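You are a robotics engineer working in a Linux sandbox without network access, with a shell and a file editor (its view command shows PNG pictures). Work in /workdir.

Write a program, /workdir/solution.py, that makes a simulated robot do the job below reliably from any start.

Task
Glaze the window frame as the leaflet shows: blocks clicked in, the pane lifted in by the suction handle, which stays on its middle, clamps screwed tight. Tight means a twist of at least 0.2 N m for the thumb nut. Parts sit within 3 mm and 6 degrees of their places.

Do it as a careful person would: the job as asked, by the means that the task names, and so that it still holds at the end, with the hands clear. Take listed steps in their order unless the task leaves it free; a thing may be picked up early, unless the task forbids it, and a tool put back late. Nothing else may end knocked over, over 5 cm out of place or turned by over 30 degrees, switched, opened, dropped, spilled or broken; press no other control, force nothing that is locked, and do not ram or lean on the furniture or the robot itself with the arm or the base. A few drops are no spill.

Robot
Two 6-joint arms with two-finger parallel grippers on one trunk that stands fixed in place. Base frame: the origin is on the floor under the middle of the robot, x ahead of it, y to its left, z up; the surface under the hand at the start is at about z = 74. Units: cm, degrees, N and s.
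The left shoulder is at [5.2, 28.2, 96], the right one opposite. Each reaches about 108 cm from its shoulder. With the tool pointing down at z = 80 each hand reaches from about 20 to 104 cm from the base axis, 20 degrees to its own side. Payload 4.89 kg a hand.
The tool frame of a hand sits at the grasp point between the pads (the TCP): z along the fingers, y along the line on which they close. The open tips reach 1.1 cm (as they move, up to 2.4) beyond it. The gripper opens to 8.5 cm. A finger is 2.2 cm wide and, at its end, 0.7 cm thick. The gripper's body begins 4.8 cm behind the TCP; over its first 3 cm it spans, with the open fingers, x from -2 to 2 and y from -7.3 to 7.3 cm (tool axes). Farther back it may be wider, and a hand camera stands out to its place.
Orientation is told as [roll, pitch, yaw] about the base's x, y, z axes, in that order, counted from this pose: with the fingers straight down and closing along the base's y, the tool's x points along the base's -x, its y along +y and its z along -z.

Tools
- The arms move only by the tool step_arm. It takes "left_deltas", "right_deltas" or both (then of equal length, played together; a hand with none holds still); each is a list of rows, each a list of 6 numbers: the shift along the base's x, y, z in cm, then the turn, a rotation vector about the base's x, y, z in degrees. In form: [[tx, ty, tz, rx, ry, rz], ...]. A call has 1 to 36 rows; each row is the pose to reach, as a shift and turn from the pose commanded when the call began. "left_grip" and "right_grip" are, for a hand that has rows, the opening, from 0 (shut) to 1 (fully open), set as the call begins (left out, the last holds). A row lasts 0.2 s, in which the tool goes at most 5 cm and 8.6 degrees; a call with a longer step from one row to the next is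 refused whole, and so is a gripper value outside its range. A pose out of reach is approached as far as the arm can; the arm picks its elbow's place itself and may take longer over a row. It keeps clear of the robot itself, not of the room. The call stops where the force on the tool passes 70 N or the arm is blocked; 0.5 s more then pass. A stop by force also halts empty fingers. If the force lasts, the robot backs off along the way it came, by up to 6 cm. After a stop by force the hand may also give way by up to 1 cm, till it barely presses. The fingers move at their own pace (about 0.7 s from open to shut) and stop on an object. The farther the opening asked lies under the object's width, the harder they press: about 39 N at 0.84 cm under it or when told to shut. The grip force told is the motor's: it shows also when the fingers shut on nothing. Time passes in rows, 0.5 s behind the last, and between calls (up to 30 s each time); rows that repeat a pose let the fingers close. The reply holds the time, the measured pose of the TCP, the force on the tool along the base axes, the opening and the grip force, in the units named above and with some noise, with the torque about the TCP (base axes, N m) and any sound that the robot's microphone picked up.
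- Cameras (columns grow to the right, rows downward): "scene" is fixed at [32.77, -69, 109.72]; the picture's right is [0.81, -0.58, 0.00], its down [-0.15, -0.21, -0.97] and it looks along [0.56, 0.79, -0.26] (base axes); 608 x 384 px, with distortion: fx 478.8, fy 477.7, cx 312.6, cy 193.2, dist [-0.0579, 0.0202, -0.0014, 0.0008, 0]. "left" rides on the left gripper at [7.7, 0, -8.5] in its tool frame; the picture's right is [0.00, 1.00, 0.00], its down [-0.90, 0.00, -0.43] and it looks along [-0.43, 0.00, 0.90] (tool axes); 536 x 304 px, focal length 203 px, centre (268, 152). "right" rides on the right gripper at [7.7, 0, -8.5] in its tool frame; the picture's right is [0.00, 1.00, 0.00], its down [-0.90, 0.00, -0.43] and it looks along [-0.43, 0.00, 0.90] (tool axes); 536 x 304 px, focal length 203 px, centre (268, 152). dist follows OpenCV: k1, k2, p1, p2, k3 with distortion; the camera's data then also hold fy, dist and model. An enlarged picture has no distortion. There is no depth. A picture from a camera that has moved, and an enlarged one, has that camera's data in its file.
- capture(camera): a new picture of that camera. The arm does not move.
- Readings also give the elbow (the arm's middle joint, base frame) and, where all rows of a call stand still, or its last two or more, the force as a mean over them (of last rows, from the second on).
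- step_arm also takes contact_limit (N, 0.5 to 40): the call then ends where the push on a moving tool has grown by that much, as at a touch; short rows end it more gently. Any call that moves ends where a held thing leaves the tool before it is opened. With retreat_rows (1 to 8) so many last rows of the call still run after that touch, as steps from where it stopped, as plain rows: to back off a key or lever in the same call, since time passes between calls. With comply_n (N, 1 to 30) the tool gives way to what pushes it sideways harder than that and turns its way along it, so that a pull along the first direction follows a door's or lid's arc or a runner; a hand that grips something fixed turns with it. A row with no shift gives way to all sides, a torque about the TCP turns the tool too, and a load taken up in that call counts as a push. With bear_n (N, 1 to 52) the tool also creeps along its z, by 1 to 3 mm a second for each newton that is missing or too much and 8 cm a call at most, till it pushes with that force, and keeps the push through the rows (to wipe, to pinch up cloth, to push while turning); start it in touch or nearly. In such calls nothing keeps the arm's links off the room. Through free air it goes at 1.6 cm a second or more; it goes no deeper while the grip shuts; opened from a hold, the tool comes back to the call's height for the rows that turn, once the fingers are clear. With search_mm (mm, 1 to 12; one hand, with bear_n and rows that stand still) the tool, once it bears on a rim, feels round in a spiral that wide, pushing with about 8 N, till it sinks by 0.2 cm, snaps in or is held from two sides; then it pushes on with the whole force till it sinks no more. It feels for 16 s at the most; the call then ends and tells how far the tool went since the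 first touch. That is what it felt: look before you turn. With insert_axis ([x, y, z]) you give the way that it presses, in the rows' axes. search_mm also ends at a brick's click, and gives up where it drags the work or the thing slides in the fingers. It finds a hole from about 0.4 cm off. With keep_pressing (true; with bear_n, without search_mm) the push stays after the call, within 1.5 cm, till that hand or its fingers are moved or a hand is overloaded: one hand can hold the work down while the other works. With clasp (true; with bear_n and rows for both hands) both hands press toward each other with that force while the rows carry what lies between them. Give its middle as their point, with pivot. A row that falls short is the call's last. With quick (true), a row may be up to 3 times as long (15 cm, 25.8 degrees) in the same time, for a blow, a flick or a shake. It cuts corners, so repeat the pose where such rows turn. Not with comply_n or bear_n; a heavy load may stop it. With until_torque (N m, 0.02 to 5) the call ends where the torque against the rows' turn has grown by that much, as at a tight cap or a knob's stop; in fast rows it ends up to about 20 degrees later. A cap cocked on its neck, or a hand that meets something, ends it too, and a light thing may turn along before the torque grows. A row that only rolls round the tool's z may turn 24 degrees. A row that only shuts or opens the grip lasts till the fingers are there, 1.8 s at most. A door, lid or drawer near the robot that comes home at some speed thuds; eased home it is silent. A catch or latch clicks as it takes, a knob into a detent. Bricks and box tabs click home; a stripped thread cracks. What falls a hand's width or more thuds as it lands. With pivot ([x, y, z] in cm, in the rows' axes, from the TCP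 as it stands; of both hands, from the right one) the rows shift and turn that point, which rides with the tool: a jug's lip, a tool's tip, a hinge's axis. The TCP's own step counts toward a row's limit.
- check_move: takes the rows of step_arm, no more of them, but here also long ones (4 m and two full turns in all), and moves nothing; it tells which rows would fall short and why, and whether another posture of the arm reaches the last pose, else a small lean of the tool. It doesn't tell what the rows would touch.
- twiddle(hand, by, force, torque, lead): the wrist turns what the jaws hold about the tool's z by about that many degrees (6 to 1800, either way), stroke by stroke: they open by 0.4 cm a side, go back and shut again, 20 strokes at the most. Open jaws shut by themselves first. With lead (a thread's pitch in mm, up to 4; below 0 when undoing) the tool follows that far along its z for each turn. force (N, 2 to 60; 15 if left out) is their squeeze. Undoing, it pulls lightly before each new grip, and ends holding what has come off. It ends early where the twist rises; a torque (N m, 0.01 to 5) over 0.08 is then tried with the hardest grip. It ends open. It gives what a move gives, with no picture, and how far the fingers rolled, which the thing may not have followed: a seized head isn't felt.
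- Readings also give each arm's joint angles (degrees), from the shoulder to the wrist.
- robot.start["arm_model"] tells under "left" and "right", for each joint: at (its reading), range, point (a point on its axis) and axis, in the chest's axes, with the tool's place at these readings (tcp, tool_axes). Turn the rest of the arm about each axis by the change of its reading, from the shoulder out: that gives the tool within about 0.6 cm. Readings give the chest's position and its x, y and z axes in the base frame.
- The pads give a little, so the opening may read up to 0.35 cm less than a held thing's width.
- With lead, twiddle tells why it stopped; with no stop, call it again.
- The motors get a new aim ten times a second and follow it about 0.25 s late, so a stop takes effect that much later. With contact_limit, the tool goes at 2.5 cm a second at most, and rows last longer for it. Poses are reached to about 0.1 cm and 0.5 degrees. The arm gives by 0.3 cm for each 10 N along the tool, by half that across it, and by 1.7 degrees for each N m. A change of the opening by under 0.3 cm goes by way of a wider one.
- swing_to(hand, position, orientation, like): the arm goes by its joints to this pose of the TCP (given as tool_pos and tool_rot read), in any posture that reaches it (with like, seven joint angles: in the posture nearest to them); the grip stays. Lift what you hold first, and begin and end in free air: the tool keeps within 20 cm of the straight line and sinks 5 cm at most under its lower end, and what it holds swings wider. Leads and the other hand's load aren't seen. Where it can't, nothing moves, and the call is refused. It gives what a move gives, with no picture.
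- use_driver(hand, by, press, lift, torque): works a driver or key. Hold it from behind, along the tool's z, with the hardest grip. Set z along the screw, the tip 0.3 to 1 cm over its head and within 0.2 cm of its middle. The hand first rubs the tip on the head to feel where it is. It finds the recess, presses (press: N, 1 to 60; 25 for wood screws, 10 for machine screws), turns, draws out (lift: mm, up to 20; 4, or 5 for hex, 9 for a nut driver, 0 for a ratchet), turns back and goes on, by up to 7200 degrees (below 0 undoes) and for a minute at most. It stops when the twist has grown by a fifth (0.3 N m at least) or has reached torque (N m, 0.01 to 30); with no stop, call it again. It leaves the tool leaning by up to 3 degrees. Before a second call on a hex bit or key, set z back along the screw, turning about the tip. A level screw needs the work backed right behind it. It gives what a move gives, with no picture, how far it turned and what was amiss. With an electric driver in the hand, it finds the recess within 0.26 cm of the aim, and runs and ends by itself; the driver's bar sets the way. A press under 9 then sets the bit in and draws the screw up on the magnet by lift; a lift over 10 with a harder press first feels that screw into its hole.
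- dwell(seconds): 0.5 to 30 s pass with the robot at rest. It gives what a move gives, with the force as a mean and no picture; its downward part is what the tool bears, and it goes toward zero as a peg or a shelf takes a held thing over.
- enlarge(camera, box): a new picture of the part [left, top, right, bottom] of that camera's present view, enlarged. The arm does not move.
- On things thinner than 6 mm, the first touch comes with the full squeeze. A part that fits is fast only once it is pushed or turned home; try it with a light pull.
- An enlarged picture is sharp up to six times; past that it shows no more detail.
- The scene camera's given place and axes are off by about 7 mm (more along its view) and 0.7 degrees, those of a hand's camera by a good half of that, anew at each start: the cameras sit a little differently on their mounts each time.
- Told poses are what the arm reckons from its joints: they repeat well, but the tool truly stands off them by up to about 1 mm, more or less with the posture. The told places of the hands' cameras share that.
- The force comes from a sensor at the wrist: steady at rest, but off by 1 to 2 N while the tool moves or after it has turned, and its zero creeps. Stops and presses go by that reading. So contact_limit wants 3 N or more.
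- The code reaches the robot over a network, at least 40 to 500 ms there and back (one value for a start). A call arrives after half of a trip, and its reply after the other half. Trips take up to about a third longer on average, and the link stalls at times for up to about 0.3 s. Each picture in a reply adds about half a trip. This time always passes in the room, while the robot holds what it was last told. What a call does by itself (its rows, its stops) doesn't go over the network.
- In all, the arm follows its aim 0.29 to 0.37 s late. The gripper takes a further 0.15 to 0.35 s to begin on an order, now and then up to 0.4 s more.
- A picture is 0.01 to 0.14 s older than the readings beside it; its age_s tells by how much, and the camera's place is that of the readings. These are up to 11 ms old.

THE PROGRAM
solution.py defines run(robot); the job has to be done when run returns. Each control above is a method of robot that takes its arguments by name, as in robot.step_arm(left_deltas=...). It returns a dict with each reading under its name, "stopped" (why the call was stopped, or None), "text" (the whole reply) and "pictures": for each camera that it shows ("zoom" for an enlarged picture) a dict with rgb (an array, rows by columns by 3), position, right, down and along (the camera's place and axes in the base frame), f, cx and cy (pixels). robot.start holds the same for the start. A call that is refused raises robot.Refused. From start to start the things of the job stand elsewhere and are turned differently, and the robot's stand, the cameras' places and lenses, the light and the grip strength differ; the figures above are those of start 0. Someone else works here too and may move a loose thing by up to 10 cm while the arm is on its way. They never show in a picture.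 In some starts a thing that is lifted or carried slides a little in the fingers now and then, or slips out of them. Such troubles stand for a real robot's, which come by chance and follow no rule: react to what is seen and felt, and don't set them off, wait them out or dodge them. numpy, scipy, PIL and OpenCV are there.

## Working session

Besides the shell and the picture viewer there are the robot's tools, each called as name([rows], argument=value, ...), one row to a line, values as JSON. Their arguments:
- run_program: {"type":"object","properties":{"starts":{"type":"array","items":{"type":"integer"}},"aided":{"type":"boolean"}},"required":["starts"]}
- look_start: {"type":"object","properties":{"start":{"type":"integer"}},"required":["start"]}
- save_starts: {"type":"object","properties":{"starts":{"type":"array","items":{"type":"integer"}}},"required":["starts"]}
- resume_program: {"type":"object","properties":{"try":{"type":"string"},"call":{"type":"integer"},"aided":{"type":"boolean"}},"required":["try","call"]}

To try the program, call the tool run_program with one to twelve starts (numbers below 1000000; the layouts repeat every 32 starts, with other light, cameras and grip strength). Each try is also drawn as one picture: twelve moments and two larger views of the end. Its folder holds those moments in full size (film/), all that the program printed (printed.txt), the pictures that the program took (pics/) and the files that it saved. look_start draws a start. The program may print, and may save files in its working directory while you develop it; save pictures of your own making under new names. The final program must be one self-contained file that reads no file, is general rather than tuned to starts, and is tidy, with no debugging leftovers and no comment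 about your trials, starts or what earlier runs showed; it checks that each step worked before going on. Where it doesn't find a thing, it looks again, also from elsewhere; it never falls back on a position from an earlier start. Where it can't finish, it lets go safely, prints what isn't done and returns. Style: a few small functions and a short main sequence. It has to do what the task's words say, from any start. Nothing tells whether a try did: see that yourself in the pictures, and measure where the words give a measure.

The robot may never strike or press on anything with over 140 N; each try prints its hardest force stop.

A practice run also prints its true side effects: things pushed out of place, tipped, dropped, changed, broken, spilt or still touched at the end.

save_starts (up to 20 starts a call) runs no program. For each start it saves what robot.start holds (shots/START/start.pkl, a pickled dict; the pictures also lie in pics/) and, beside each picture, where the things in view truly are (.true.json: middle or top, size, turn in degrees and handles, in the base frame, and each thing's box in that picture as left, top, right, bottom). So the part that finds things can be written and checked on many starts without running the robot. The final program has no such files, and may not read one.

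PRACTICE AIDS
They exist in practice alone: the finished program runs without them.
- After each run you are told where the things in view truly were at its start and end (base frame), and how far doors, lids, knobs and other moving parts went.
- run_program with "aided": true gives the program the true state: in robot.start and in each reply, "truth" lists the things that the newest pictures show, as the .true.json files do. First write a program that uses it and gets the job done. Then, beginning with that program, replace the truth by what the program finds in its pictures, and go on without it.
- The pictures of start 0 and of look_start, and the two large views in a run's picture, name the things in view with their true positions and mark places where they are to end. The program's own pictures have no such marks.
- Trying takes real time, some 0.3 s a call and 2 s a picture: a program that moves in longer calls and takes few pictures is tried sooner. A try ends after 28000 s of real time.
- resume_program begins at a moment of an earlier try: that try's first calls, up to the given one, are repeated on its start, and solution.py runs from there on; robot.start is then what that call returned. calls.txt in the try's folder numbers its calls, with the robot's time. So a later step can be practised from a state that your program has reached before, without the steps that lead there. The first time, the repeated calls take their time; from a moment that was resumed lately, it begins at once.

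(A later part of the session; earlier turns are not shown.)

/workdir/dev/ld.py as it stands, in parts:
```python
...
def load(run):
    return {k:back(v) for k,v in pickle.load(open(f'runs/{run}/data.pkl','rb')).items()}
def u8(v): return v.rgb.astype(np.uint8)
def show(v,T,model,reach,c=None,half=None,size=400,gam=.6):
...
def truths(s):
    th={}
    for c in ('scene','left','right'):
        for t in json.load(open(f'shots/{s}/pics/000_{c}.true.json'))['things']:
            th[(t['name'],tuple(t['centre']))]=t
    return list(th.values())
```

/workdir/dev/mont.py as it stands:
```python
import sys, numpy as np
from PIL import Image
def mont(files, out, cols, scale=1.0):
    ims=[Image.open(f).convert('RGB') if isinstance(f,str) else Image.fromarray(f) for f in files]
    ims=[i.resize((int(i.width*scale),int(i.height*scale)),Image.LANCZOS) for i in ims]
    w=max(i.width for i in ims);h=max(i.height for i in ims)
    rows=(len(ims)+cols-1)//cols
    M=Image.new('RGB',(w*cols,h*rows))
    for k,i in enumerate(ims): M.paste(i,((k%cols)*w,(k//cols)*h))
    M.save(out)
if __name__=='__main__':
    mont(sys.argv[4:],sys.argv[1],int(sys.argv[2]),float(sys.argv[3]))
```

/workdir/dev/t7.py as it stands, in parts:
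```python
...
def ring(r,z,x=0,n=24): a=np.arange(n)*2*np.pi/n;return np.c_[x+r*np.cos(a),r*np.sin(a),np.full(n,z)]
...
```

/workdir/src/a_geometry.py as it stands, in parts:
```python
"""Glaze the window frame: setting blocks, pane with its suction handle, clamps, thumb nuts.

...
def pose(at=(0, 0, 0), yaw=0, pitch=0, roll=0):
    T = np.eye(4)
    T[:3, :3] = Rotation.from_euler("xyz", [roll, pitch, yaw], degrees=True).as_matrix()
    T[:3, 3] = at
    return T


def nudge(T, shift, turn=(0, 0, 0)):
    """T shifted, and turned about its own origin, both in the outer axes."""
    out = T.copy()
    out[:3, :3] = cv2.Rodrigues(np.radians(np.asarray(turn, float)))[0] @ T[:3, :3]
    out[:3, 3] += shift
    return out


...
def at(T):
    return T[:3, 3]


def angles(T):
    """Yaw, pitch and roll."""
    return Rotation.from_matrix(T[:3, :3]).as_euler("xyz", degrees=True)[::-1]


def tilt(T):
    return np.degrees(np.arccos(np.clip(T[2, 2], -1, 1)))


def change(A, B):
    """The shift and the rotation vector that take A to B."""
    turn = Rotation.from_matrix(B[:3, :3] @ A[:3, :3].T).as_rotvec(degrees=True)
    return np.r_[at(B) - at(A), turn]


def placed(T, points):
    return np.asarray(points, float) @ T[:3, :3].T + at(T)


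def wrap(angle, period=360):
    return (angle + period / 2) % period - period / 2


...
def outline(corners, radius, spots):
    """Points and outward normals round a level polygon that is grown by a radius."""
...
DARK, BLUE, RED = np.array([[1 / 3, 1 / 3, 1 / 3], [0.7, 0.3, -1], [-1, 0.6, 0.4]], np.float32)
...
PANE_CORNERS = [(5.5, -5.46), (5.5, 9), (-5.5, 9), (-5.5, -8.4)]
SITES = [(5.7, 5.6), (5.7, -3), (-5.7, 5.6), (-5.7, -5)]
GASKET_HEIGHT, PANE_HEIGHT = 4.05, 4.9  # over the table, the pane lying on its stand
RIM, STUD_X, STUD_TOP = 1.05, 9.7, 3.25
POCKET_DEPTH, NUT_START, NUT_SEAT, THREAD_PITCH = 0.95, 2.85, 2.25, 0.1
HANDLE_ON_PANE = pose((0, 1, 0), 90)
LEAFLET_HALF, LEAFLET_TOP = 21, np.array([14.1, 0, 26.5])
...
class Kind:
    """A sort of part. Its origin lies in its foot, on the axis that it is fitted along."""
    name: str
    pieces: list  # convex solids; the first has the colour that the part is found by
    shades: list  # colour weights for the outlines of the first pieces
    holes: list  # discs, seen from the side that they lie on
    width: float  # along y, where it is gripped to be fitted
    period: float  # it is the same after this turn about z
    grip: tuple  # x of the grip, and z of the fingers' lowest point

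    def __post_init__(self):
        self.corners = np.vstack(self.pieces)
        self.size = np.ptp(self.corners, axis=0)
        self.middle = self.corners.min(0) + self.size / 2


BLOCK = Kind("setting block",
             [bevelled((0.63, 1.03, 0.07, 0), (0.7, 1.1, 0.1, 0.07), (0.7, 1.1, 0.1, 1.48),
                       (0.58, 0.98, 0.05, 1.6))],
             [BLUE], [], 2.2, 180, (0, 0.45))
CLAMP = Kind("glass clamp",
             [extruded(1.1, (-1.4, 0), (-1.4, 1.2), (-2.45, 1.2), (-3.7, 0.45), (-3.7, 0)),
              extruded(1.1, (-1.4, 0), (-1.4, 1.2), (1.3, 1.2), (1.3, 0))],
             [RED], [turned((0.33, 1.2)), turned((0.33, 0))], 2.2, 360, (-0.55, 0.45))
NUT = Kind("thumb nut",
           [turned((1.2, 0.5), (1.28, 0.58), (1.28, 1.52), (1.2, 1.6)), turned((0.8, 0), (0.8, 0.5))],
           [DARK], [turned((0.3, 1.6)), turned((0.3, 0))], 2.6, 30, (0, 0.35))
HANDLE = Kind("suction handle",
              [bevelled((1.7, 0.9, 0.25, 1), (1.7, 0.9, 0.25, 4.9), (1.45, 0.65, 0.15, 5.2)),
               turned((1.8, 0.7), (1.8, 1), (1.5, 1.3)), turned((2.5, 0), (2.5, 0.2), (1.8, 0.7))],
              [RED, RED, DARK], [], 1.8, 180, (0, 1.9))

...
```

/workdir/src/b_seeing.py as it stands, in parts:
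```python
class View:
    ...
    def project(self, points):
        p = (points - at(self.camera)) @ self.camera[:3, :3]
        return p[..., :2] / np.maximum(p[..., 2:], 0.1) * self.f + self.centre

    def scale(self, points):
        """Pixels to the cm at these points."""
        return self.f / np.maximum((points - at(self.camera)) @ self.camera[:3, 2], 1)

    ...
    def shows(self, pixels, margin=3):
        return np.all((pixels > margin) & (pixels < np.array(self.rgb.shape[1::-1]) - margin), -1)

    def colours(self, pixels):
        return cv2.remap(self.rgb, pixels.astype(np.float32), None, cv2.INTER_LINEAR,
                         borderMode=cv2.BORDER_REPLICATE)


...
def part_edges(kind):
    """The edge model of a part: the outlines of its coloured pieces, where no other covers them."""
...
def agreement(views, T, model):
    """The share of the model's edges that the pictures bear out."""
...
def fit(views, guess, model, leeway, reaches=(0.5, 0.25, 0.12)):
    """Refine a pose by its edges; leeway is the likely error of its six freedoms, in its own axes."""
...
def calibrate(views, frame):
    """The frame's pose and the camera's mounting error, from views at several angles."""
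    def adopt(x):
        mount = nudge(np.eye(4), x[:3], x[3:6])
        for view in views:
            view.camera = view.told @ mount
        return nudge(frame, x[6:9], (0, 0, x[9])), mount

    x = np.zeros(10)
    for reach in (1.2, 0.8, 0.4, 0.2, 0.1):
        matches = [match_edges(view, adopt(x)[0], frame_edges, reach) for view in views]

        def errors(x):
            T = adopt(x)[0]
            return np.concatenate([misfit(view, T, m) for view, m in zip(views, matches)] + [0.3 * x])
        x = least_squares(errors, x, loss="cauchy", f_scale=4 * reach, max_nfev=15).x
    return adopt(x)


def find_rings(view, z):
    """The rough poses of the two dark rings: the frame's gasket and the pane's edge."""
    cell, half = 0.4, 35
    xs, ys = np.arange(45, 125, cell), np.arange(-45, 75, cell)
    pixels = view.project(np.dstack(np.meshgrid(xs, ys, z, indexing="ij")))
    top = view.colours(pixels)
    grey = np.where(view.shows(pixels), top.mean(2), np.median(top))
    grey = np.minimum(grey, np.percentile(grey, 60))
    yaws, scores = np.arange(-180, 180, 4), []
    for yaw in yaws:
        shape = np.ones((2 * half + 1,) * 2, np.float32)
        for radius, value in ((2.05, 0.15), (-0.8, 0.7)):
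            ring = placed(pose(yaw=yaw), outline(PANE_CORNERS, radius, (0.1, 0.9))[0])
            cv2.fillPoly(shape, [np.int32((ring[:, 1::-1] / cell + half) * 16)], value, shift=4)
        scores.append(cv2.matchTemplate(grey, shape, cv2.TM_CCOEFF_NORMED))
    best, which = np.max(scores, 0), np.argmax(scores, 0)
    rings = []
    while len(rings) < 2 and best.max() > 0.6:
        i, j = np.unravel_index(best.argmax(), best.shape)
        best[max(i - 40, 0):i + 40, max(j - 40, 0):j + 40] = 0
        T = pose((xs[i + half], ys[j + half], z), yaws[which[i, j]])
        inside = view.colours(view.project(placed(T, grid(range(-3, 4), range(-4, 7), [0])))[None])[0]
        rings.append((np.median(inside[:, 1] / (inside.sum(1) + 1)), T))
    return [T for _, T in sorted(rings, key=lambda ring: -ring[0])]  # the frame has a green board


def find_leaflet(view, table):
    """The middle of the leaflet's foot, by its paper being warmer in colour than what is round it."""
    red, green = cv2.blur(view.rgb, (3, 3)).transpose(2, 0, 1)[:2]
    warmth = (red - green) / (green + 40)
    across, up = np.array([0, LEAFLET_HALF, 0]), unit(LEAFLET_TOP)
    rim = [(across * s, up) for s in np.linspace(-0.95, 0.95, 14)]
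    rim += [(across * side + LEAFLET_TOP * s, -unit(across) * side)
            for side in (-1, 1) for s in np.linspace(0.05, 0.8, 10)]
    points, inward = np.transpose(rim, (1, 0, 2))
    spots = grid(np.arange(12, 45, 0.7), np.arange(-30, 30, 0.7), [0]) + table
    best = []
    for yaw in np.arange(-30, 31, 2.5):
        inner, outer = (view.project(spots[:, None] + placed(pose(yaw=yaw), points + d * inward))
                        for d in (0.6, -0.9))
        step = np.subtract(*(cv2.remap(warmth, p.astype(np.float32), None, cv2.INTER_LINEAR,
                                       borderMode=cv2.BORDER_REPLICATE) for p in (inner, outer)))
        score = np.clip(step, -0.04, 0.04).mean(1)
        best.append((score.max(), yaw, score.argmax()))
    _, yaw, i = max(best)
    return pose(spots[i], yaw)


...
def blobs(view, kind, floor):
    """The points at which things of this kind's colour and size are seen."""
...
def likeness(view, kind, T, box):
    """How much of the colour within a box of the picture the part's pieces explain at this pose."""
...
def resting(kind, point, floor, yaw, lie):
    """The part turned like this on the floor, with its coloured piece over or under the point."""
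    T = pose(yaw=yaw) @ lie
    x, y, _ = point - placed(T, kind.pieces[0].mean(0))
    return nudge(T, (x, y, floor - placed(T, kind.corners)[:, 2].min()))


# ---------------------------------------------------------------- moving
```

View /workdir/tmp/m.png

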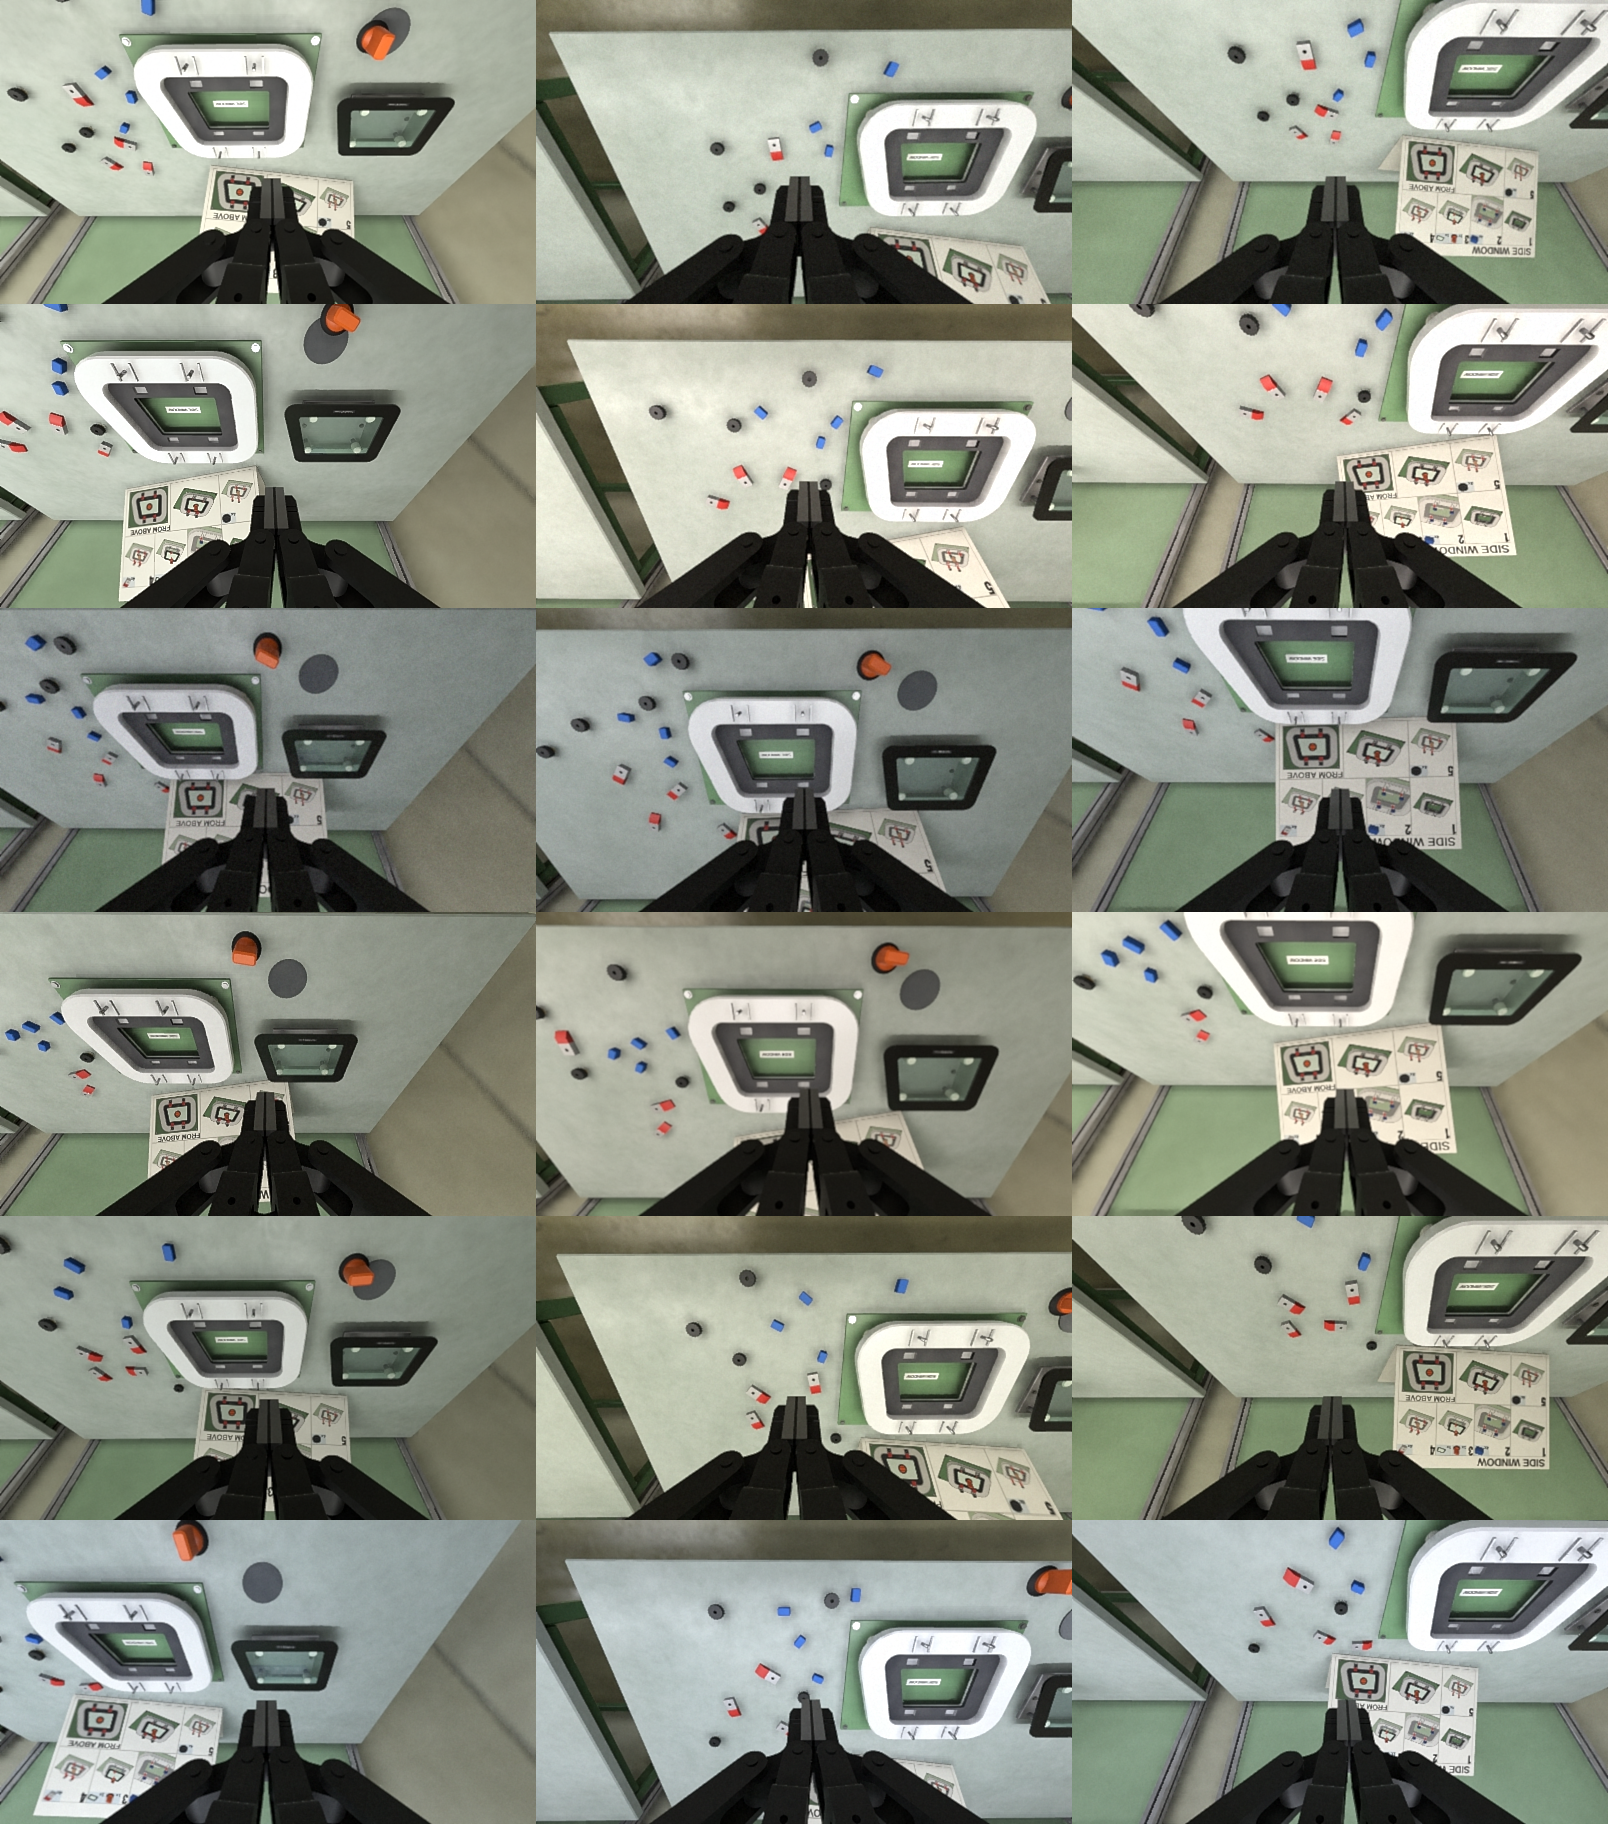

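```bash
cd /workdir && python3 - <<'EOF'
import re
s=open('src/b_seeing.py').read()
a=s.index('def find_rings'); b=s.index('def find_leaflet')
s=s[:a]+'''def find_ring(view, z, bands):
    """The rough pose of the frame or the pane by its bands, and how well it matches (up to 1)."""
    cell, half = 0.4, 35
    xs, ys = np.arange(40, 125, cell), np.arange(-60, 80, cell)
    pixels = view.project(np.dstack(np.meshgrid(xs, ys, z, indexing="ij")))
    top = view.colours(pixels)
    grey = np.where(view.shows(pixels), top.mean(2), np.median(top))
    found = []
    for yaw in range(-180, 180, 4):
        shape = np.ones((2 * half + 1,) * 2, np.float32)
        for radius, brightness in bands:
            band = placed(pose(yaw=yaw), outline(PANE_CORNERS, radius, (0.1, 0.9))[0])
            cv2.fillPoly(shape, [np.int32((band[:, 1::-1] / cell + half) * 16)], brightness, shift=4)
        _, score, _, (j, i) = cv2.minMaxLoc(cv2.matchTemplate(grey, shape, cv2.TM_CCOEFF_NORMED))
        found.append((pose((xs[i + half], ys[j + half], z), yaw), score))
    return max(found, key=lambda ring: ring[1])


'''+s[b:]
open('src/b_seeing.py','w').write(s)
s=open('src/a_geometry.py').read()
s=s.replace('''GASKET_HEIGHT, PANE_HEIGHT = 4.05, 4.9  # over the table, the pane lying on its stand
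RIM, STUD_X, STUD_TOP = 1.05, 9.7, 3.25
POCKET_DEPTH, NUT_START, NUT_SEAT, THREAD_PITCH = 0.95, 2.85, 2.25, 0.1
''','''GASKET_HEIGHT, PANE_HEIGHT = 3.8, 4.9  # over the table, the pane lying on its stand
RIM, STUD_X, STUD_TOP = 1.3, 9.7, 3.4
POCKET_DEPTH, NUT_START, NUT_SEAT, THREAD_PITCH = 0.7, 3.1, 2.5, 0.1
FRAME_BANDS = [(6.5, 1.3), (2.1, 0.4), (-1.2, 0.6)]  # (radius round the corners, brightness)
PANE_BANDS = [(2, 0.15), (-0.6, 0.7)]
''')
open('src/a_geometry.py','w').write(s)
EOF
cat src/[a-c]_*.py dev/collect.py > solution.py
cat > dev/t10.py <<'EOF'
from ld import *
ims=[]
FR={0:(80.5,10),1:(80.5,0),2:(85.5,0),3:(85.5,-5),5:(85.5,10),6:(85.5,-10)}
for s in (0,1,2,3,5,6):
    D=load(f'011_start{s}')
    for v in [D['over'],D['survey'][1]]:
        for z,b in((78.4,FRAME_BANDS),(78.9,PANE_BANDS)):
            T,q=find_ring(v,z,b);print(s,at(T),angles(T)[0].round(),round(q,2),end=' | ')
        t=time.time();L=find_leaflet(v,np.r_[FR[s],74]);print(at(L),angles(L)[0],round(time.time()-t,2))
        im=u8(v).copy()
        c=placed(L,[(0,-21,0),(0,21,0),LEAFLET_TOP+(0,21,0),LEAFLET_TOP-(0,21,0)])
        cv2.polylines(im,[np.int32(v.project(c).round())],True,(255,0,0));ims.append(im)
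    print([ (t['centre'],t['yaw'],t['size']) for t in truths(s) if 'leaf' in t['name']])
mont(ims,'tmp/m.png',3)
EOF
python3 dev/t10.py
```

```text
0 [81.6 10.  78.4] 0.0 0.83 | 0 [84.8 41.6 78.9] 0.0 0.86 | [105.1  22.7  74. ] -7.499999999999999 0.44
0 [81.2 10.4 78.4] 0.0 0.87 | 0 [80.8 10.  78.9] 0.0 0.71 | [105.1  22.7  74. ] -9.999999999999998 0.46
[]
1 [81.6 -0.  78.4] 0.0 0.82 | 1 [85.2 31.6 78.9] 0.0 0.87 | [105.8  -6.9  74. ] 14.999999999999998 0.47
1 [81.2  0.4 78.4] 0.0 0.86 | 1 [80.8 -0.  78.9] 0.0 0.69 | [104.4  -6.2  74. ] 14.999999999999998 0.52
[]
2 [86.4 -0.4 78.4] 0.0 0.82 | 2 [90.  31.2 78.9] 0.0 0.81 | [101.  12.  74.] 2.5 0.44
2 [86.  -0.4 78.4] 0.0 0.82 | 2 [88.8 31.2 78.9] 0.0 0.84 | [100.3  12.   74. ] 2.5 0.5
[]
3 [86.4 -6.  78.4] 0.0 0.82 | 3 [89.6 25.2 78.9] 0.0 0.76 | [105.9   2.8  74. ] 9.999999999999998 0.55
3 [86.  -5.6 78.4] 0.0 0.82 | 3 [89.2 26.4 78.9] 0.0 0.84 | [105.2   3.5  74. ] 12.499999999999998 0.57
[]
5 [86.8  9.6 78.4] 0.0 0.81 | 5 [89.6 41.6 78.9] 0.0 0.84 | [105.9  20.6  74. ] -5.0 0.5
5 [86.  10.4 78.4] 0.0 0.85 | 5 [85.6 10.  78.9] 0.0 0.65 | [105.9  21.3  74. ] -5.0 0.5
[]
6 [ 86.  -11.6  78.4] 0.0 0.81 | 6 [89.6 20.8 78.9] 0.0 0.78 | [108.  -17.6  74. ] -9.999999999999998 0.52
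6 [86.  -9.6 78.4] 0.0 0.85 | 6 [ 85.6 -10.   78.9] 0.0 0.66 | [108.  -16.2  74. ] -7.499999999999999 0.54
[]
```

View /workdir/tmp/m.png

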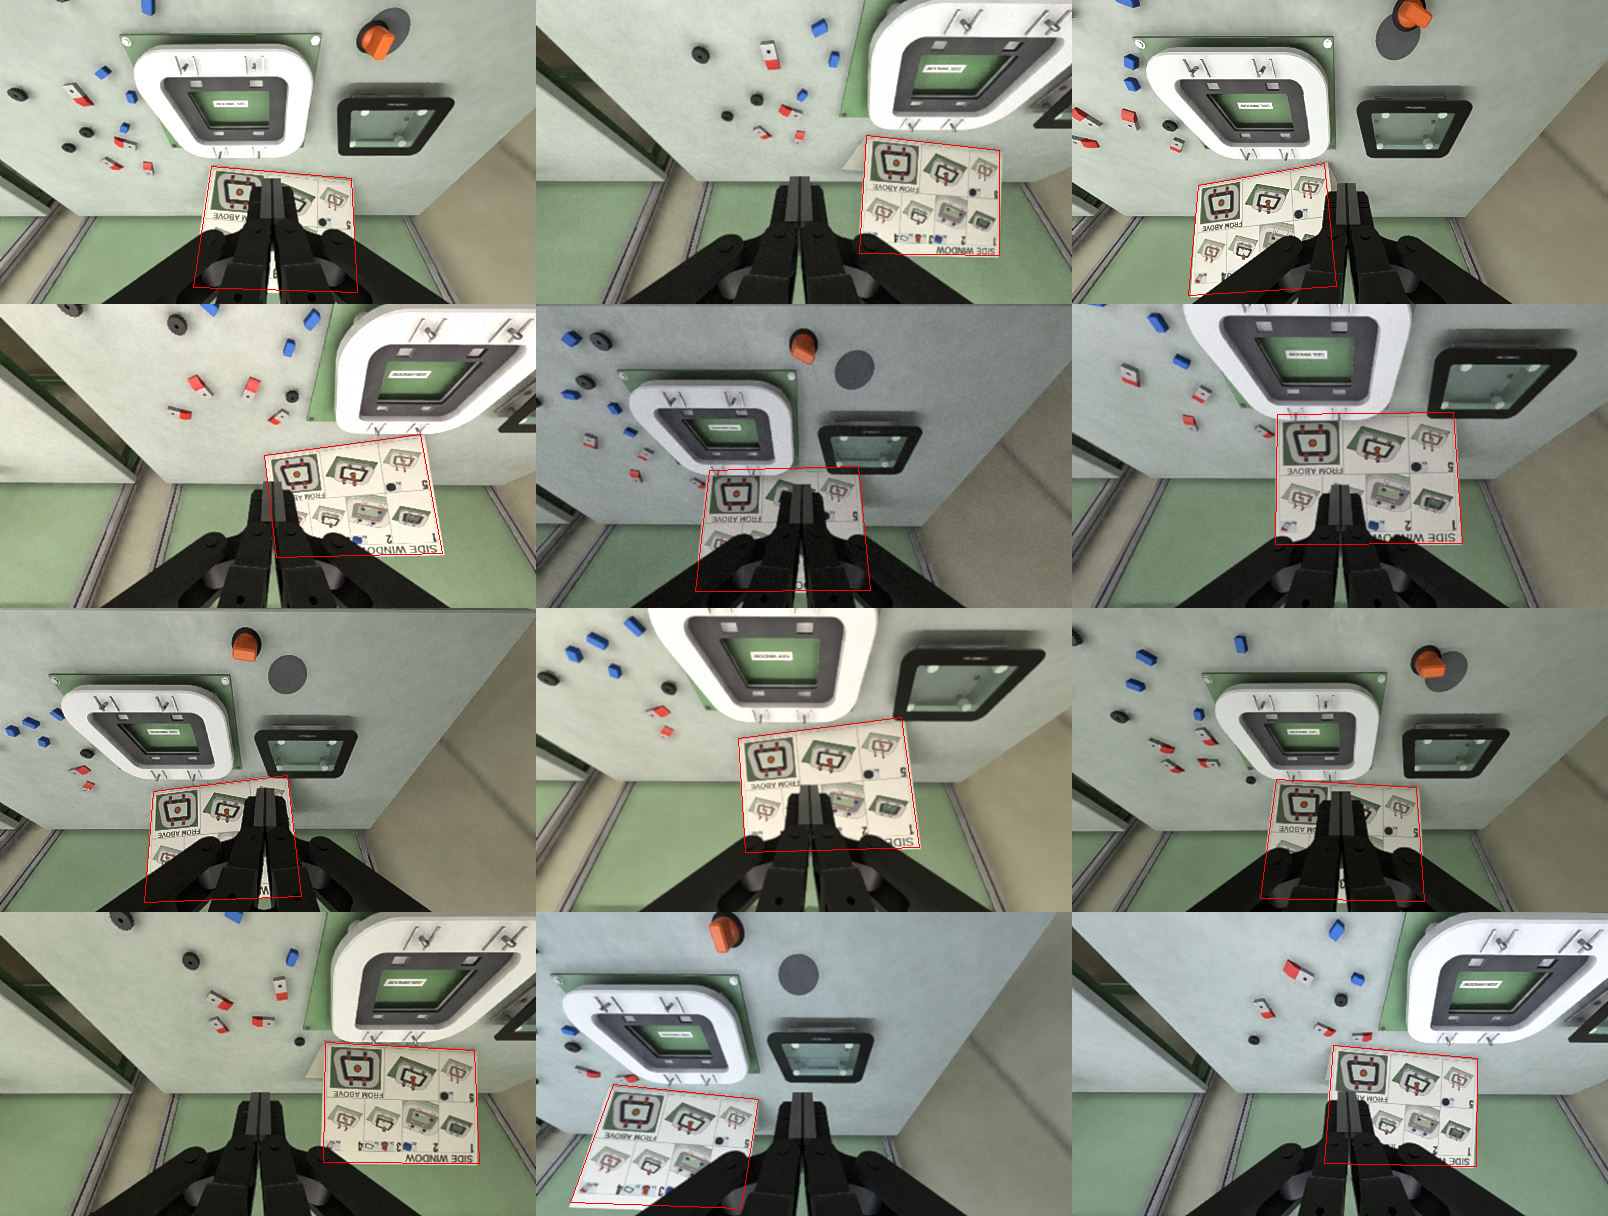

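```bash
cd /workdir && python3 - <<'EOF'
s=open('src/b_seeing.py').read()
s=s.replace('''        return nudge(frame, x[6:9], (0, 0, x[9])), mount

    x = np.zeros(10)''','''        return nudge(frame, (x[6], x[7], 0), (0, 0, x[8])), mount

    x = np.zeros(9)''')
s=s.replace('''"""The frame's pose and the camera's mounting error, from views at several angles."""''','''"""The frame's pose (its height is known) and the camera's mounting error, from several views."""''')
s=s.replace('''

# ---------------------------------------------------------------- moving''','''

def identify(view, kind, point, floor):
    """The pose of the part that shows at this point, and how well the picture bears it out."""
    reach = 1.25 * norm(kind.corners - kind.pieces[0].mean(0), axis=1).max() * view.scale(point)
    box = np.clip(view.project(point) + [[-reach], [reach]], 0, view.rgb.shape[1::-1]).astype(int)
    found = []
    for lie in kind.lies:
        guesses = [resting(kind, point, floor, yaw, lie) for yaw in range(0, 360, 10)]
        guess = max(guesses, key=lambda T: likeness(view, kind, T, box))
        leeway = np.r_[abs(lie[:3, :3].T) @ (0.5, 0.5, 0.02), abs(lie[:3, :3].T) @ (0.3, 0.3, 15)]
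        T, share = fit([view], guess, part_edges(kind), leeway)
        found.append((T, share, likeness(view, kind, T, box)))
    return found


# ---------------------------------------------------------------- moving''')
open('src/b_seeing.py','w').write(s)
s=open('src/a_geometry.py').read()
s=s.replace('''    grip: tuple  # x of the grip, and z of the fingers' lowest point
''','''    grip: tuple  # x of the grip, and z of the fingers' lowest point
    lies: list  # the ways it can rest, upright first
''')
s=s.replace("[BLUE], [], 2.2, 180, (0, 0.45))","[BLUE], [], 2.2, 180, (0, 0.45), [pose(), pose(pitch=90), pose(roll=90)])")
s=s.replace("2.2, 360, (-0.55, 0.45))","2.2, 360, (-0.55, 0.45),\n             [pose(roll=roll) for roll in (0, 90, -90, 180)])")
s=s.replace("2.6, 30, (0, 0.35))","2.6, 30, (0, 0.35),\n           [pose(pitch=pitch) for pitch in (0, 90, 180)])")
s=s.replace("1.8, 180, (0, 1.9))","1.8, 180, (0, 1.9), [pose()])")
open('src/a_geometry.py','w').write(s)
EOF
cat src/[a-c]_*.py dev/collect.py > solution.py
cat > dev/t11.py <<'EOF'
from ld import *
ims=[]
KINDS={k.name:k for k in(BLOCK,CLAMP,NUT,HANDLE)}
for s in map(int,sys.argv[1:]):
    D=load(f'011_start{s}');TR=truths(s);M={}
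    for side in('left','right'):
        views,F,m0,zs=D[side]
        F=F.copy();F[2,3]=zs[0]-1.3
        F2,m=calibrate(views,nudge(F,(1.1,-1.2,0),(0,0,2)));M[side]=m
        print(s,side,at(F2),angles(F2)[0].round(2),change(np.eye(4),m0),change(np.eye(4),m),[agreement([v],F2,frame_edges).round(2) for v in views])
        v=D[side+'2'];v.camera=v.told@m
        print('   ',[at(inv(F2)@fit([w],F2,frame_edges,(1,1,1,0,0,1))[0]).round(2) for w in views+[v]])
    items=[(n,p,v,M['right']) for n,p,v in D['zoom']]+[('suction handle',None,v,M['left']) for v in D['handle'][1:]]
    for n,p,v,m in items:
        k=KINDS[n];v.camera=v.told@m
        B=blobs(v,k,74)
        if not B: print(n,p,'no blob');ims.append(cv2.resize(u8(v),(260,148)));continue
        t=time.time();R=identify(v,k,B[0],74);T=R[0][0]
        tr=min(TR,key=lambda t:norm(t['centre']-at(T)))
        print(n,at(T).round(1),(placed(T,k.middle)-tr['centre']).round(2),wrap(angles(T)[0]-tr['yaw']+(0 if k is HANDLE else 90),k.period).round(1),tilt(T).round(1),[(round(a,2),round(b,2)) for _,a,b in R],round(time.time()-t,2),v.rgb.shape)
        ims.append(show(v,T,part_edges(k),.15,v.project(placed(T,k.middle)),3.2*v.scale(at(T)),260))
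mont(ims,'tmp/m.png',7)
EOF
python3 dev/t11.py 0 1 5 6
```

```text
0 left [80.523  9.967 77.78 ] 0.03 [-0.107 -0.118  0.036  0.41  -0.48   0.215] [-0.105 -0.13   0.049  0.397 -0.484  0.213] [0.88, 0.82, 0.85, 0.69, 0.82]
    [array([-0.  ,  0.01, -0.  ]), array([-0.02, -0.05,  0.08]), array([0.02, 0.02, 0.06]), array([ 0.  , -0.03, -0.01]), array([-0.01, -0.03,  0.  ]), array([ 0.02, -0.  ,  0.04])]
0 right [80.565 10.112 77.78 ] -0.26 [ 0.164 -0.109  1.102 -0.367  0.302  0.473] [ 0.168 -0.144  1.152 -0.381  0.289  0.501] [0.74, 0.74, 0.9, 0.74, 0.82]
    [array([-0.  ,  0.01, -0.  ]), array([ 0.01, -0.05,  0.02]), array([-0.08, -0.02,  0.11]), array([ 0.  , -0.02,  0.02]), array([-0.01, -0.  , -0.  ]), array([ 0.05, -0.05, -0.02])]
setting block [63.9  0.3 74. ] [ 0.12  0.05 -0.01] 1.2 0.5 [(0.97, 0.83), (0.63, 0.78), (0.47, 0.51)] 0.24 (304, 536, 3)
setting block [ 74.  -12.3  74. ] [ 0.08  0.05 -0.01] -0.3 0.5 [(0.88, 0.82), (0.48, 0.76), (0.4, 0.55)] 0.24 (304, 536, 3)
setting block [79.  -9.5 74. ] [ 0.1   0.01 -0.01] 1.3 0.3 [(0.95, 0.79), (0.45, 0.72), (0.4, 0.69)] 0.19 (304, 536, 3)
glass clamp [ 77.5 -20.2  74. ] [ 0.04  0.1  -0.  ] -1.0 0.0 [(0.67, 0.68), (0.47, 0.58), (0.4, 0.55), (0.47, 0.58)] 1.31 (304, 536, 3)
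thumb nut [ 62.1 -11.7  74. ] [0.09 0.15 0.  ] 2.3 0.0 [(0.88, 0.73), (0.28, 0.41), (0.67, 0.7)] 0.33 (304, 536, 3)
thumb nut [ 78.1 -31.5  74. ] [-0.01  0.04  0.01] 7.7 0.0 [(0.77, 0.73), (0.43, 0.54), (0.5, 0.68)] 0.16 (304, 536, 3)
thumb nut [ 87.8 -24.1  74. ] [0.03 0.05 0.01] 8.0 0.1 [(0.75, 0.75), (0.57, 0.66), (0.57, 0.72)] 0.24 (304, 536, 3)
thumb nut [ 87.8 -24.2  74. ] [0.03 0.05 0.01] -3.4 0.1 [(0.73, 0.74), (0.53, 0.65), (0.5, 0.71)] 0.28 (304, 536, 3)
setting block [ 87.  -14.8  74. ] [ 0.28  0.11 -0.01] 2.5 0.2 [(0.87, 0.77), (0.5, 0.71), (0.55, 0.64)] 0.26 (304, 536, 3)
glass clamp [ 92.6 -16.2  74. ] [0.3  0.24 0.  ] 0.1 0.1 [(0.93, 0.45), (0.62, 0.42), (0.18, 0.37), (0.45, 0.41)] 1.1 (304, 536, 3)
glass clamp [102.9 -16.   74. ] [0.37 0.08 0.  ] -0.4 0.3 [(0.98, 0.77), (0.42, 0.67), (0.27, 0.66), (0.58, 0.74)] 0.76 (304, 536, 3)
thumb nut [128.786  27.07   75.05 ] no blob
suction handle [68.4 34.8 74. ] [ 0.06 -0.15 -0.26] 2.0 0.3 [(0.86, 0.7)] 0.45 (304, 536, 3)
1 left [80.526 -0.062 77.8  ] 0.03 [-0.387 -0.418 -0.087  0.312 -0.036 -0.068] [-0.376 -0.503  0.001  0.229 -0.065 -0.057] [0.88, 0.82, 0.97, 0.71, 0.82]
    [array([-0.  ,  0.01, -0.02]), array([-0.02, -0.02,  0.05]), array([-0.01, -0.01,  0.01]), array([ 0.03, -0.01,  0.01]), array([-0.01, -0.02,  0.01]), array([-0.02, -0.02,  0.01])]
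1 right [80.596 -0.009 77.77 ] -0.08 [-0.253 -0.129 -0.037 -0.032 -0.049 -0.261] [-0.222 -0.274  0.138 -0.143 -0.123 -0.206] [0.83, 0.79, 0.9, 0.68, 0.8]
    [array([-0.01,  0.  , -0.02]), array([-0.02, -0.01,  0.04]), array([-0.04, -0.01,  0.05]), array([0.06, 0.  , 0.02]), array([ 0.  , -0.02, -0.02]), array([ 0.01,  0.  , -0.02])]
setting block [ 62.8 -13.2  74. ] [ 0.11  0.04 -0.01] 0.1 0.6 [(0.95, 0.87), (0.45, 0.76), (0.55, 0.81)] 0.24 (304, 536, 3)
setting block [ 69.9 -33.3  74. ] [ 0.14 -0.03 -0.01] -0.5 0.4 [(1.0, 0.8), (0.67, 0.74), (0.25, 0.43)] 0.21 (304, 536, 3)
setting block [ 71.8 -19.2  74. ] [ 0.17  0.04 -0.01] -0.7 0.5 [(0.97, 0.83), (0.55, 0.76), (0.4, 0.59)] 0.23 (304, 536, 3)
setting block [ 75.9 -22.   74. ] [ 0.11 -0.04 -0.01] 0.1 0.4 [(1.0, 0.82), (0.47, 0.74), (0.5, 0.74)] 0.21 (304, 536, 3)
glass clamp [ 85.2 -38.   74. ] [0.18 0.06 0.02] 0.3 0.3 [(0.88, 0.82), (0.28, 0.69), (0.33, 0.62), (0.43, 0.73)] 1.0 (304, 536, 3)
glass clamp [ 85.6 -29.5  74. ] [ 0.23 -0.06  0.  ] -0.8 0.0 [(0.92, 0.47), (0.32, 0.34), (0.4, 0.35), (0.8, 0.44)] 1.08 (304, 536, 3)
glass clamp [ 90.7 -46.5  74. ] [ 0.1  -0.12  0.02] 0.4 0.5 [(0.97, 0.82), (0.47, 0.67), (0.57, 0.79), (0.48, 0.75)] 0.85 (304, 536, 3)
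thumb nut [ 64.1 -24.4  74. ] [0.18 0.06 0.  ] 14.2 0.0 [(0.85, 0.72), (0.3, 0.41), (0.67, 0.68)] 0.22 (304, 536, 3)
thumb nut [ 72.4 -38.6  74. ] [0.06 0.08 0.01] 9.5 0.0 [(0.7, 0.69), (0.38, 0.48), (0.52, 0.63)] 0.17 (304, 536, 3)
glass clamp [ 91.6 -22.3  74. ] [ 0.35 -0.01 -0.  ] 0.3 0.1 [(0.7, 0.66), (0.17, 0.32), (0.22, 0.32), (0.3, 0.44)] 0.76 (304, 536, 3)
glass clamp [123.1   7.2  74. ] [30.6  29.2  -0.01] -66.7 0.2 [(0.28, 0.07), (0.52, 0.07), (0.45, 0.1), (0.37, 0.07)] 0.45 (304, 536, 3)
thumb nut [ 85.8 -20.6  74. ] [0.22 0.04 0.01] 6.9 0.1 [(0.83, 0.72), (0.68, 0.7), (0.57, 0.66)] 0.18 (304, 536, 3)
thumb nut [118.5    -0.035  75.05 ] no blob
thumb nut [141.5  -8.5  74. ] [49.33 14.56  0.2 ] -9.2 0.1 [(0.13, 0.22), (0.38, 0.22), (0.18, 0.21)] 0.13 (304, 536, 3)
thumb nut [141.5  -8.6  74. ] [49.25 14.5   0.2 ] 8.9 0.1 [(0.18, 0.21), (0.37, 0.21), (0.17, 0.2)] 0.12 (304, 536, 3)
thumb nut [127.3  33.4  74. ] [42.78  2.08 -3.9 ] -11.7 0.0 [(0.17, 0.11), (0.5, 0.25), (0.27, 0.07)] 0.13 (304, 536, 3)
suction handle [64.6 28.  74. ] [ 0.32 -0.01 -0.3 ] 21.9 0.9 [(0.67, 0.79)] 0.32 (304, 536, 3)
5 left [85.481 10.035 77.8  ] -0.03 [-0.142 -0.33   0.309  0.19   0.163  0.447] [-0.117 -0.442  0.47   0.123  0.104  0.45 ] [0.85, 0.82, 0.96, 0.57, 0.8]
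    [array([-0.01,  0.02, -0.  ]), array([-0.03, -0.03,  0.03]), array([ 0.01, -0.  ,  0.03]), array([0.07, 0.  , 0.02]), array([-0.01, -0.05,  0.  ]), array([-0.01, -0.05, -0.01])]
5 right [85.534  9.939 77.82 ] -0.44 [ 0.409 -0.209  0.223 -0.016  0.168  0.412] [ 0.493 -0.347  0.425 -0.069 -0.059  0.759] [0.76, 0.81, 0.92, 0.65, 0.82]
    [array([-0.01,  0.  ,  0.02]), array([-0.03, -0.02,  0.02]), array([-0.06, -0.04,  0.08]), array([0.01, 0.08, 0.06]), array([-0.  , -0.04,  0.02]), array([-0.01, -0.02,  0.02])]
setting block [68.2  2.4 74. ] [ 0.18  0.09 -0.01] -0.7 0.4 [(1.0, 0.83), (0.68, 0.79), (0.2, 0.54)] 0.22 (304, 536, 3)
setting block [ 70. -14.  74.] [ 0.02  0.02 -0.01] -1.1 0.8 [(0.98, 0.89), (0.65, 0.78), (0.5, 0.64)] 0.2 (304, 536, 3)
setting block [ 74.7 -19.2  74. ] [ 0.01  0.   -0.01] -0.3 0.4 [(1.0, 0.82), (0.65, 0.76), (0.47, 0.49)] 0.22 (304, 536, 3)
setting block [ 81.  -10.8  74. ] [ 0.09 -0.08 -0.01] -0.0 0.4 [(0.98, 0.83), (0.45, 0.75), (0.43, 0.72)] 0.21 (304, 536, 3)
glass clamp [ 86.1 -12.5  74. ] [ 0.11 -0.14 -0.  ] -0.2 0.0 [(0.65, 0.4), (0.52, 0.34), (0.53, 0.33), (0.62, 0.32)] 0.86 (304, 536, 3)
glass clamp [ 89.1 -25.2  74. ] [-0.01 -0.12  0.  ] -0.7 0.1 [(0.77, 0.41), (0.35, 0.35), (0.23, 0.37), (0.52, 0.38)] 0.83 (304, 536, 3)
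glass clamp [ 95.9 -26.3  74. ] [-0.03 -0.13  0.  ] -1.1 0.1 [(0.7, 0.26), (0.22, 0.17), (0.23, 0.18), (0.43, 0.21)] 0.83 (304, 536, 3)
thumb nut [ 66.7 -23.7  74. ] [-0.01 -0.07 -0.  ] -6.5 0.1 [(0.48, 0.59), (0.33, 0.47), (0.63, 0.57)] 0.27 (304, 536, 3)
thumb nut [ 75.2 -34.6  74. ] [-0.12  0.03  0.01] 6.6 0.0 [(0.55, 0.59), (0.43, 0.31), (0.42, 0.52)] 0.27 (304, 536, 3)
thumb nut [ 81.3 -27.1  74. ] [-0.04 -0.09  0.01] -13.7 0.0 [(0.67, 0.74), (0.38, 0.5), (0.47, 0.68)] 0.25 (304, 536, 3)
thumb nut [102.2  -6.9  74. ] [ 0.06 -0.24  0.01] 7.3 0.1 [(0.72, 0.74), (0.78, 0.76), (0.6, 0.67)] 0.2 (304, 536, 3)
thumb nut [109.073  10.187  75.05 ] no blob
thumb nut [130.4  49.1  74. ] [40.9   7.77 -3.9 ] 10.7 0.0 [(0.25, 0.36), (0.53, 0.61), (0.17, 0.25)] 0.16 (304, 536, 3)
glass clamp [ 95.7 -14.4  74. ] [0.09 0.1  0.01] 2.2 0.2 [(0.75, 0.74), (0.88, 0.74), (0.6, 0.63), (0.55, 0.7)] 0.82 (304, 536, 3)
thumb nut [115.753  16.972  75.05 ] no blob
thumb nut [136.6  53.9  74. ] [47.12 12.6  -3.9 ] -3.5 0.0 [(0.13, 0.33), (0.53, 0.45), (0.27, 0.21)] 0.17 (304, 536, 3)
suction handle [70.8 32.8 74. ] [ 0.02  0.19 -0.19] 3.3 0.6 [(0.64, 0.6)] 0.31 (304, 536, 3)
6 left [ 85.56  -10.013  77.83 ] 0.12 [-0.067 -0.072  0.853  0.198  0.495 -0.31 ] [-0.041 -0.172  1.008  0.179  0.443 -0.357] [0.83, 0.72, 0.9, 0.58, 0.77]
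    [array([-0.01,  0.02,  0.  ]), array([-0.02, -0.  ,  0.03]), array([-0.02,  0.  ,  0.04]), array([ 0.05, -0.02,  0.02]), array([-0.03, -0.05,  0.03]), array([-0.02, -0.04,  0.03])]
6 right [85.515 -9.914 77.8  ] 0.04 [-0.517 -0.244 -0.105  0.163  0.502 -0.095] [-0.507 -0.37   0.092  0.114  0.48  -0.079] [0.85, 0.8, 0.93, 0.63, 0.85]
    [array([-0.  , -0.  ,  0.01]), array([-0.01, -0.02,  0.01]), array([-0.03,  0.02,  0.03]), array([0.08, 0.02, 0.01]), array([ 0.02, -0.03,  0.02]), array([ 0.01, -0.02,  0.02])]
setting block [ 68.4 -26.1  74. ] [ 0.01  0.12 -0.01] 0.2 0.5 [(0.93, 0.82), (0.63, 0.73), (0.48, 0.53)] 0.23 (304, 536, 3)
setting block [ 71.2 -38.6  74. ] [-0.04  0.07 -0.01] 0.4 0.5 [(0.98, 0.83), (0.65, 0.72), (0.5, 0.59)] 0.21 (304, 536, 3)
setting block [ 76.8 -35.8  74. ] [ 0.06  0.09 -0.01] -0.3 0.4 [(0.95, 0.81), (0.63, 0.71), (0.5, 0.71)] 0.2 (304, 536, 3)
setting block [ 84.7 -32.1  74. ] [ 0.05  0.16 -0.01] -0.1 0.4 [(0.95, 0.76), (0.55, 0.69), (0.48, 0.56)] 0.21 (304, 536, 3)
glass clamp [ 84.4 -41.4  74. ] [0.07 0.19 0.01] -0.1 0.4 [(0.77, 0.82), (0.45, 0.69), (0.55, 0.7), (0.55, 0.78)] 1.08 (304, 536, 3)
glass clamp [ 91.  -51.1  74. ] [ 0.04  0.11 -0.  ] -0.6 0.1 [(0.72, 0.77), (0.12, 0.45), (0.27, 0.46), (0.43, 0.58)] 0.83 (304, 536, 3)
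thumb nut [ 71.2 -50.6  74. ] [0.03 0.17 0.01] -7.0 0.0 [(0.7, 0.66), (0.43, 0.4), (0.47, 0.6)] 0.23 (304, 536, 3)
thumb nut [101.6 -56.3  74. ] [-0.    0.15  0.  ] -11.7 0.1 [(0.83, 0.74), (0.7, 0.74), (0.32, 0.64)] 0.18 (304, 536, 3)
glass clamp [ 97.8 -39.8  74. ] [0.19 0.1  0.  ] -0.6 0.1 [(0.73, 0.64), (0.15, 0.43), (0.08, 0.35), (0.3, 0.48)] 0.8 (304, 536, 3)
glass clamp [ 97.8 -39.8  74. ] [0.2  0.08 0.  ] -0.9 0.1 [(0.75, 0.66), (0.1, 0.44), (0.1, 0.35), (0.4, 0.5)] 0.62 (304, 536, 3)
thumb nut [ 89.3 -35.1  74. ] [0.19 0.14 0.01] -10.8 0.0 [(0.67, 0.71), (0.65, 0.67), (0.52, 0.67)] 0.29 (304, 536, 3)
thumb nut [137.9 -23.5  74. ] [37.18  6.47  0.2 ] 13.5 0.0 [(0.25, 0.1), (0.43, 0.13), (0.15, 0.1)] 0.22 (304, 536, 3)
thumb nut [139.6   7.9  74. ] [ 50.14 -13.41  -3.9 ] -10.2 0.1 [(0.18, 0.24), (0.32, 0.4), (0.35, 0.23)] 0.22 (304, 536, 3)
suction handle [66.2  6.3 74. ] [ 0.06 -0.01 -0.01] 0.0 0.3 [(0.82, 0.62)] 0.39 (304, 536, 3)
```

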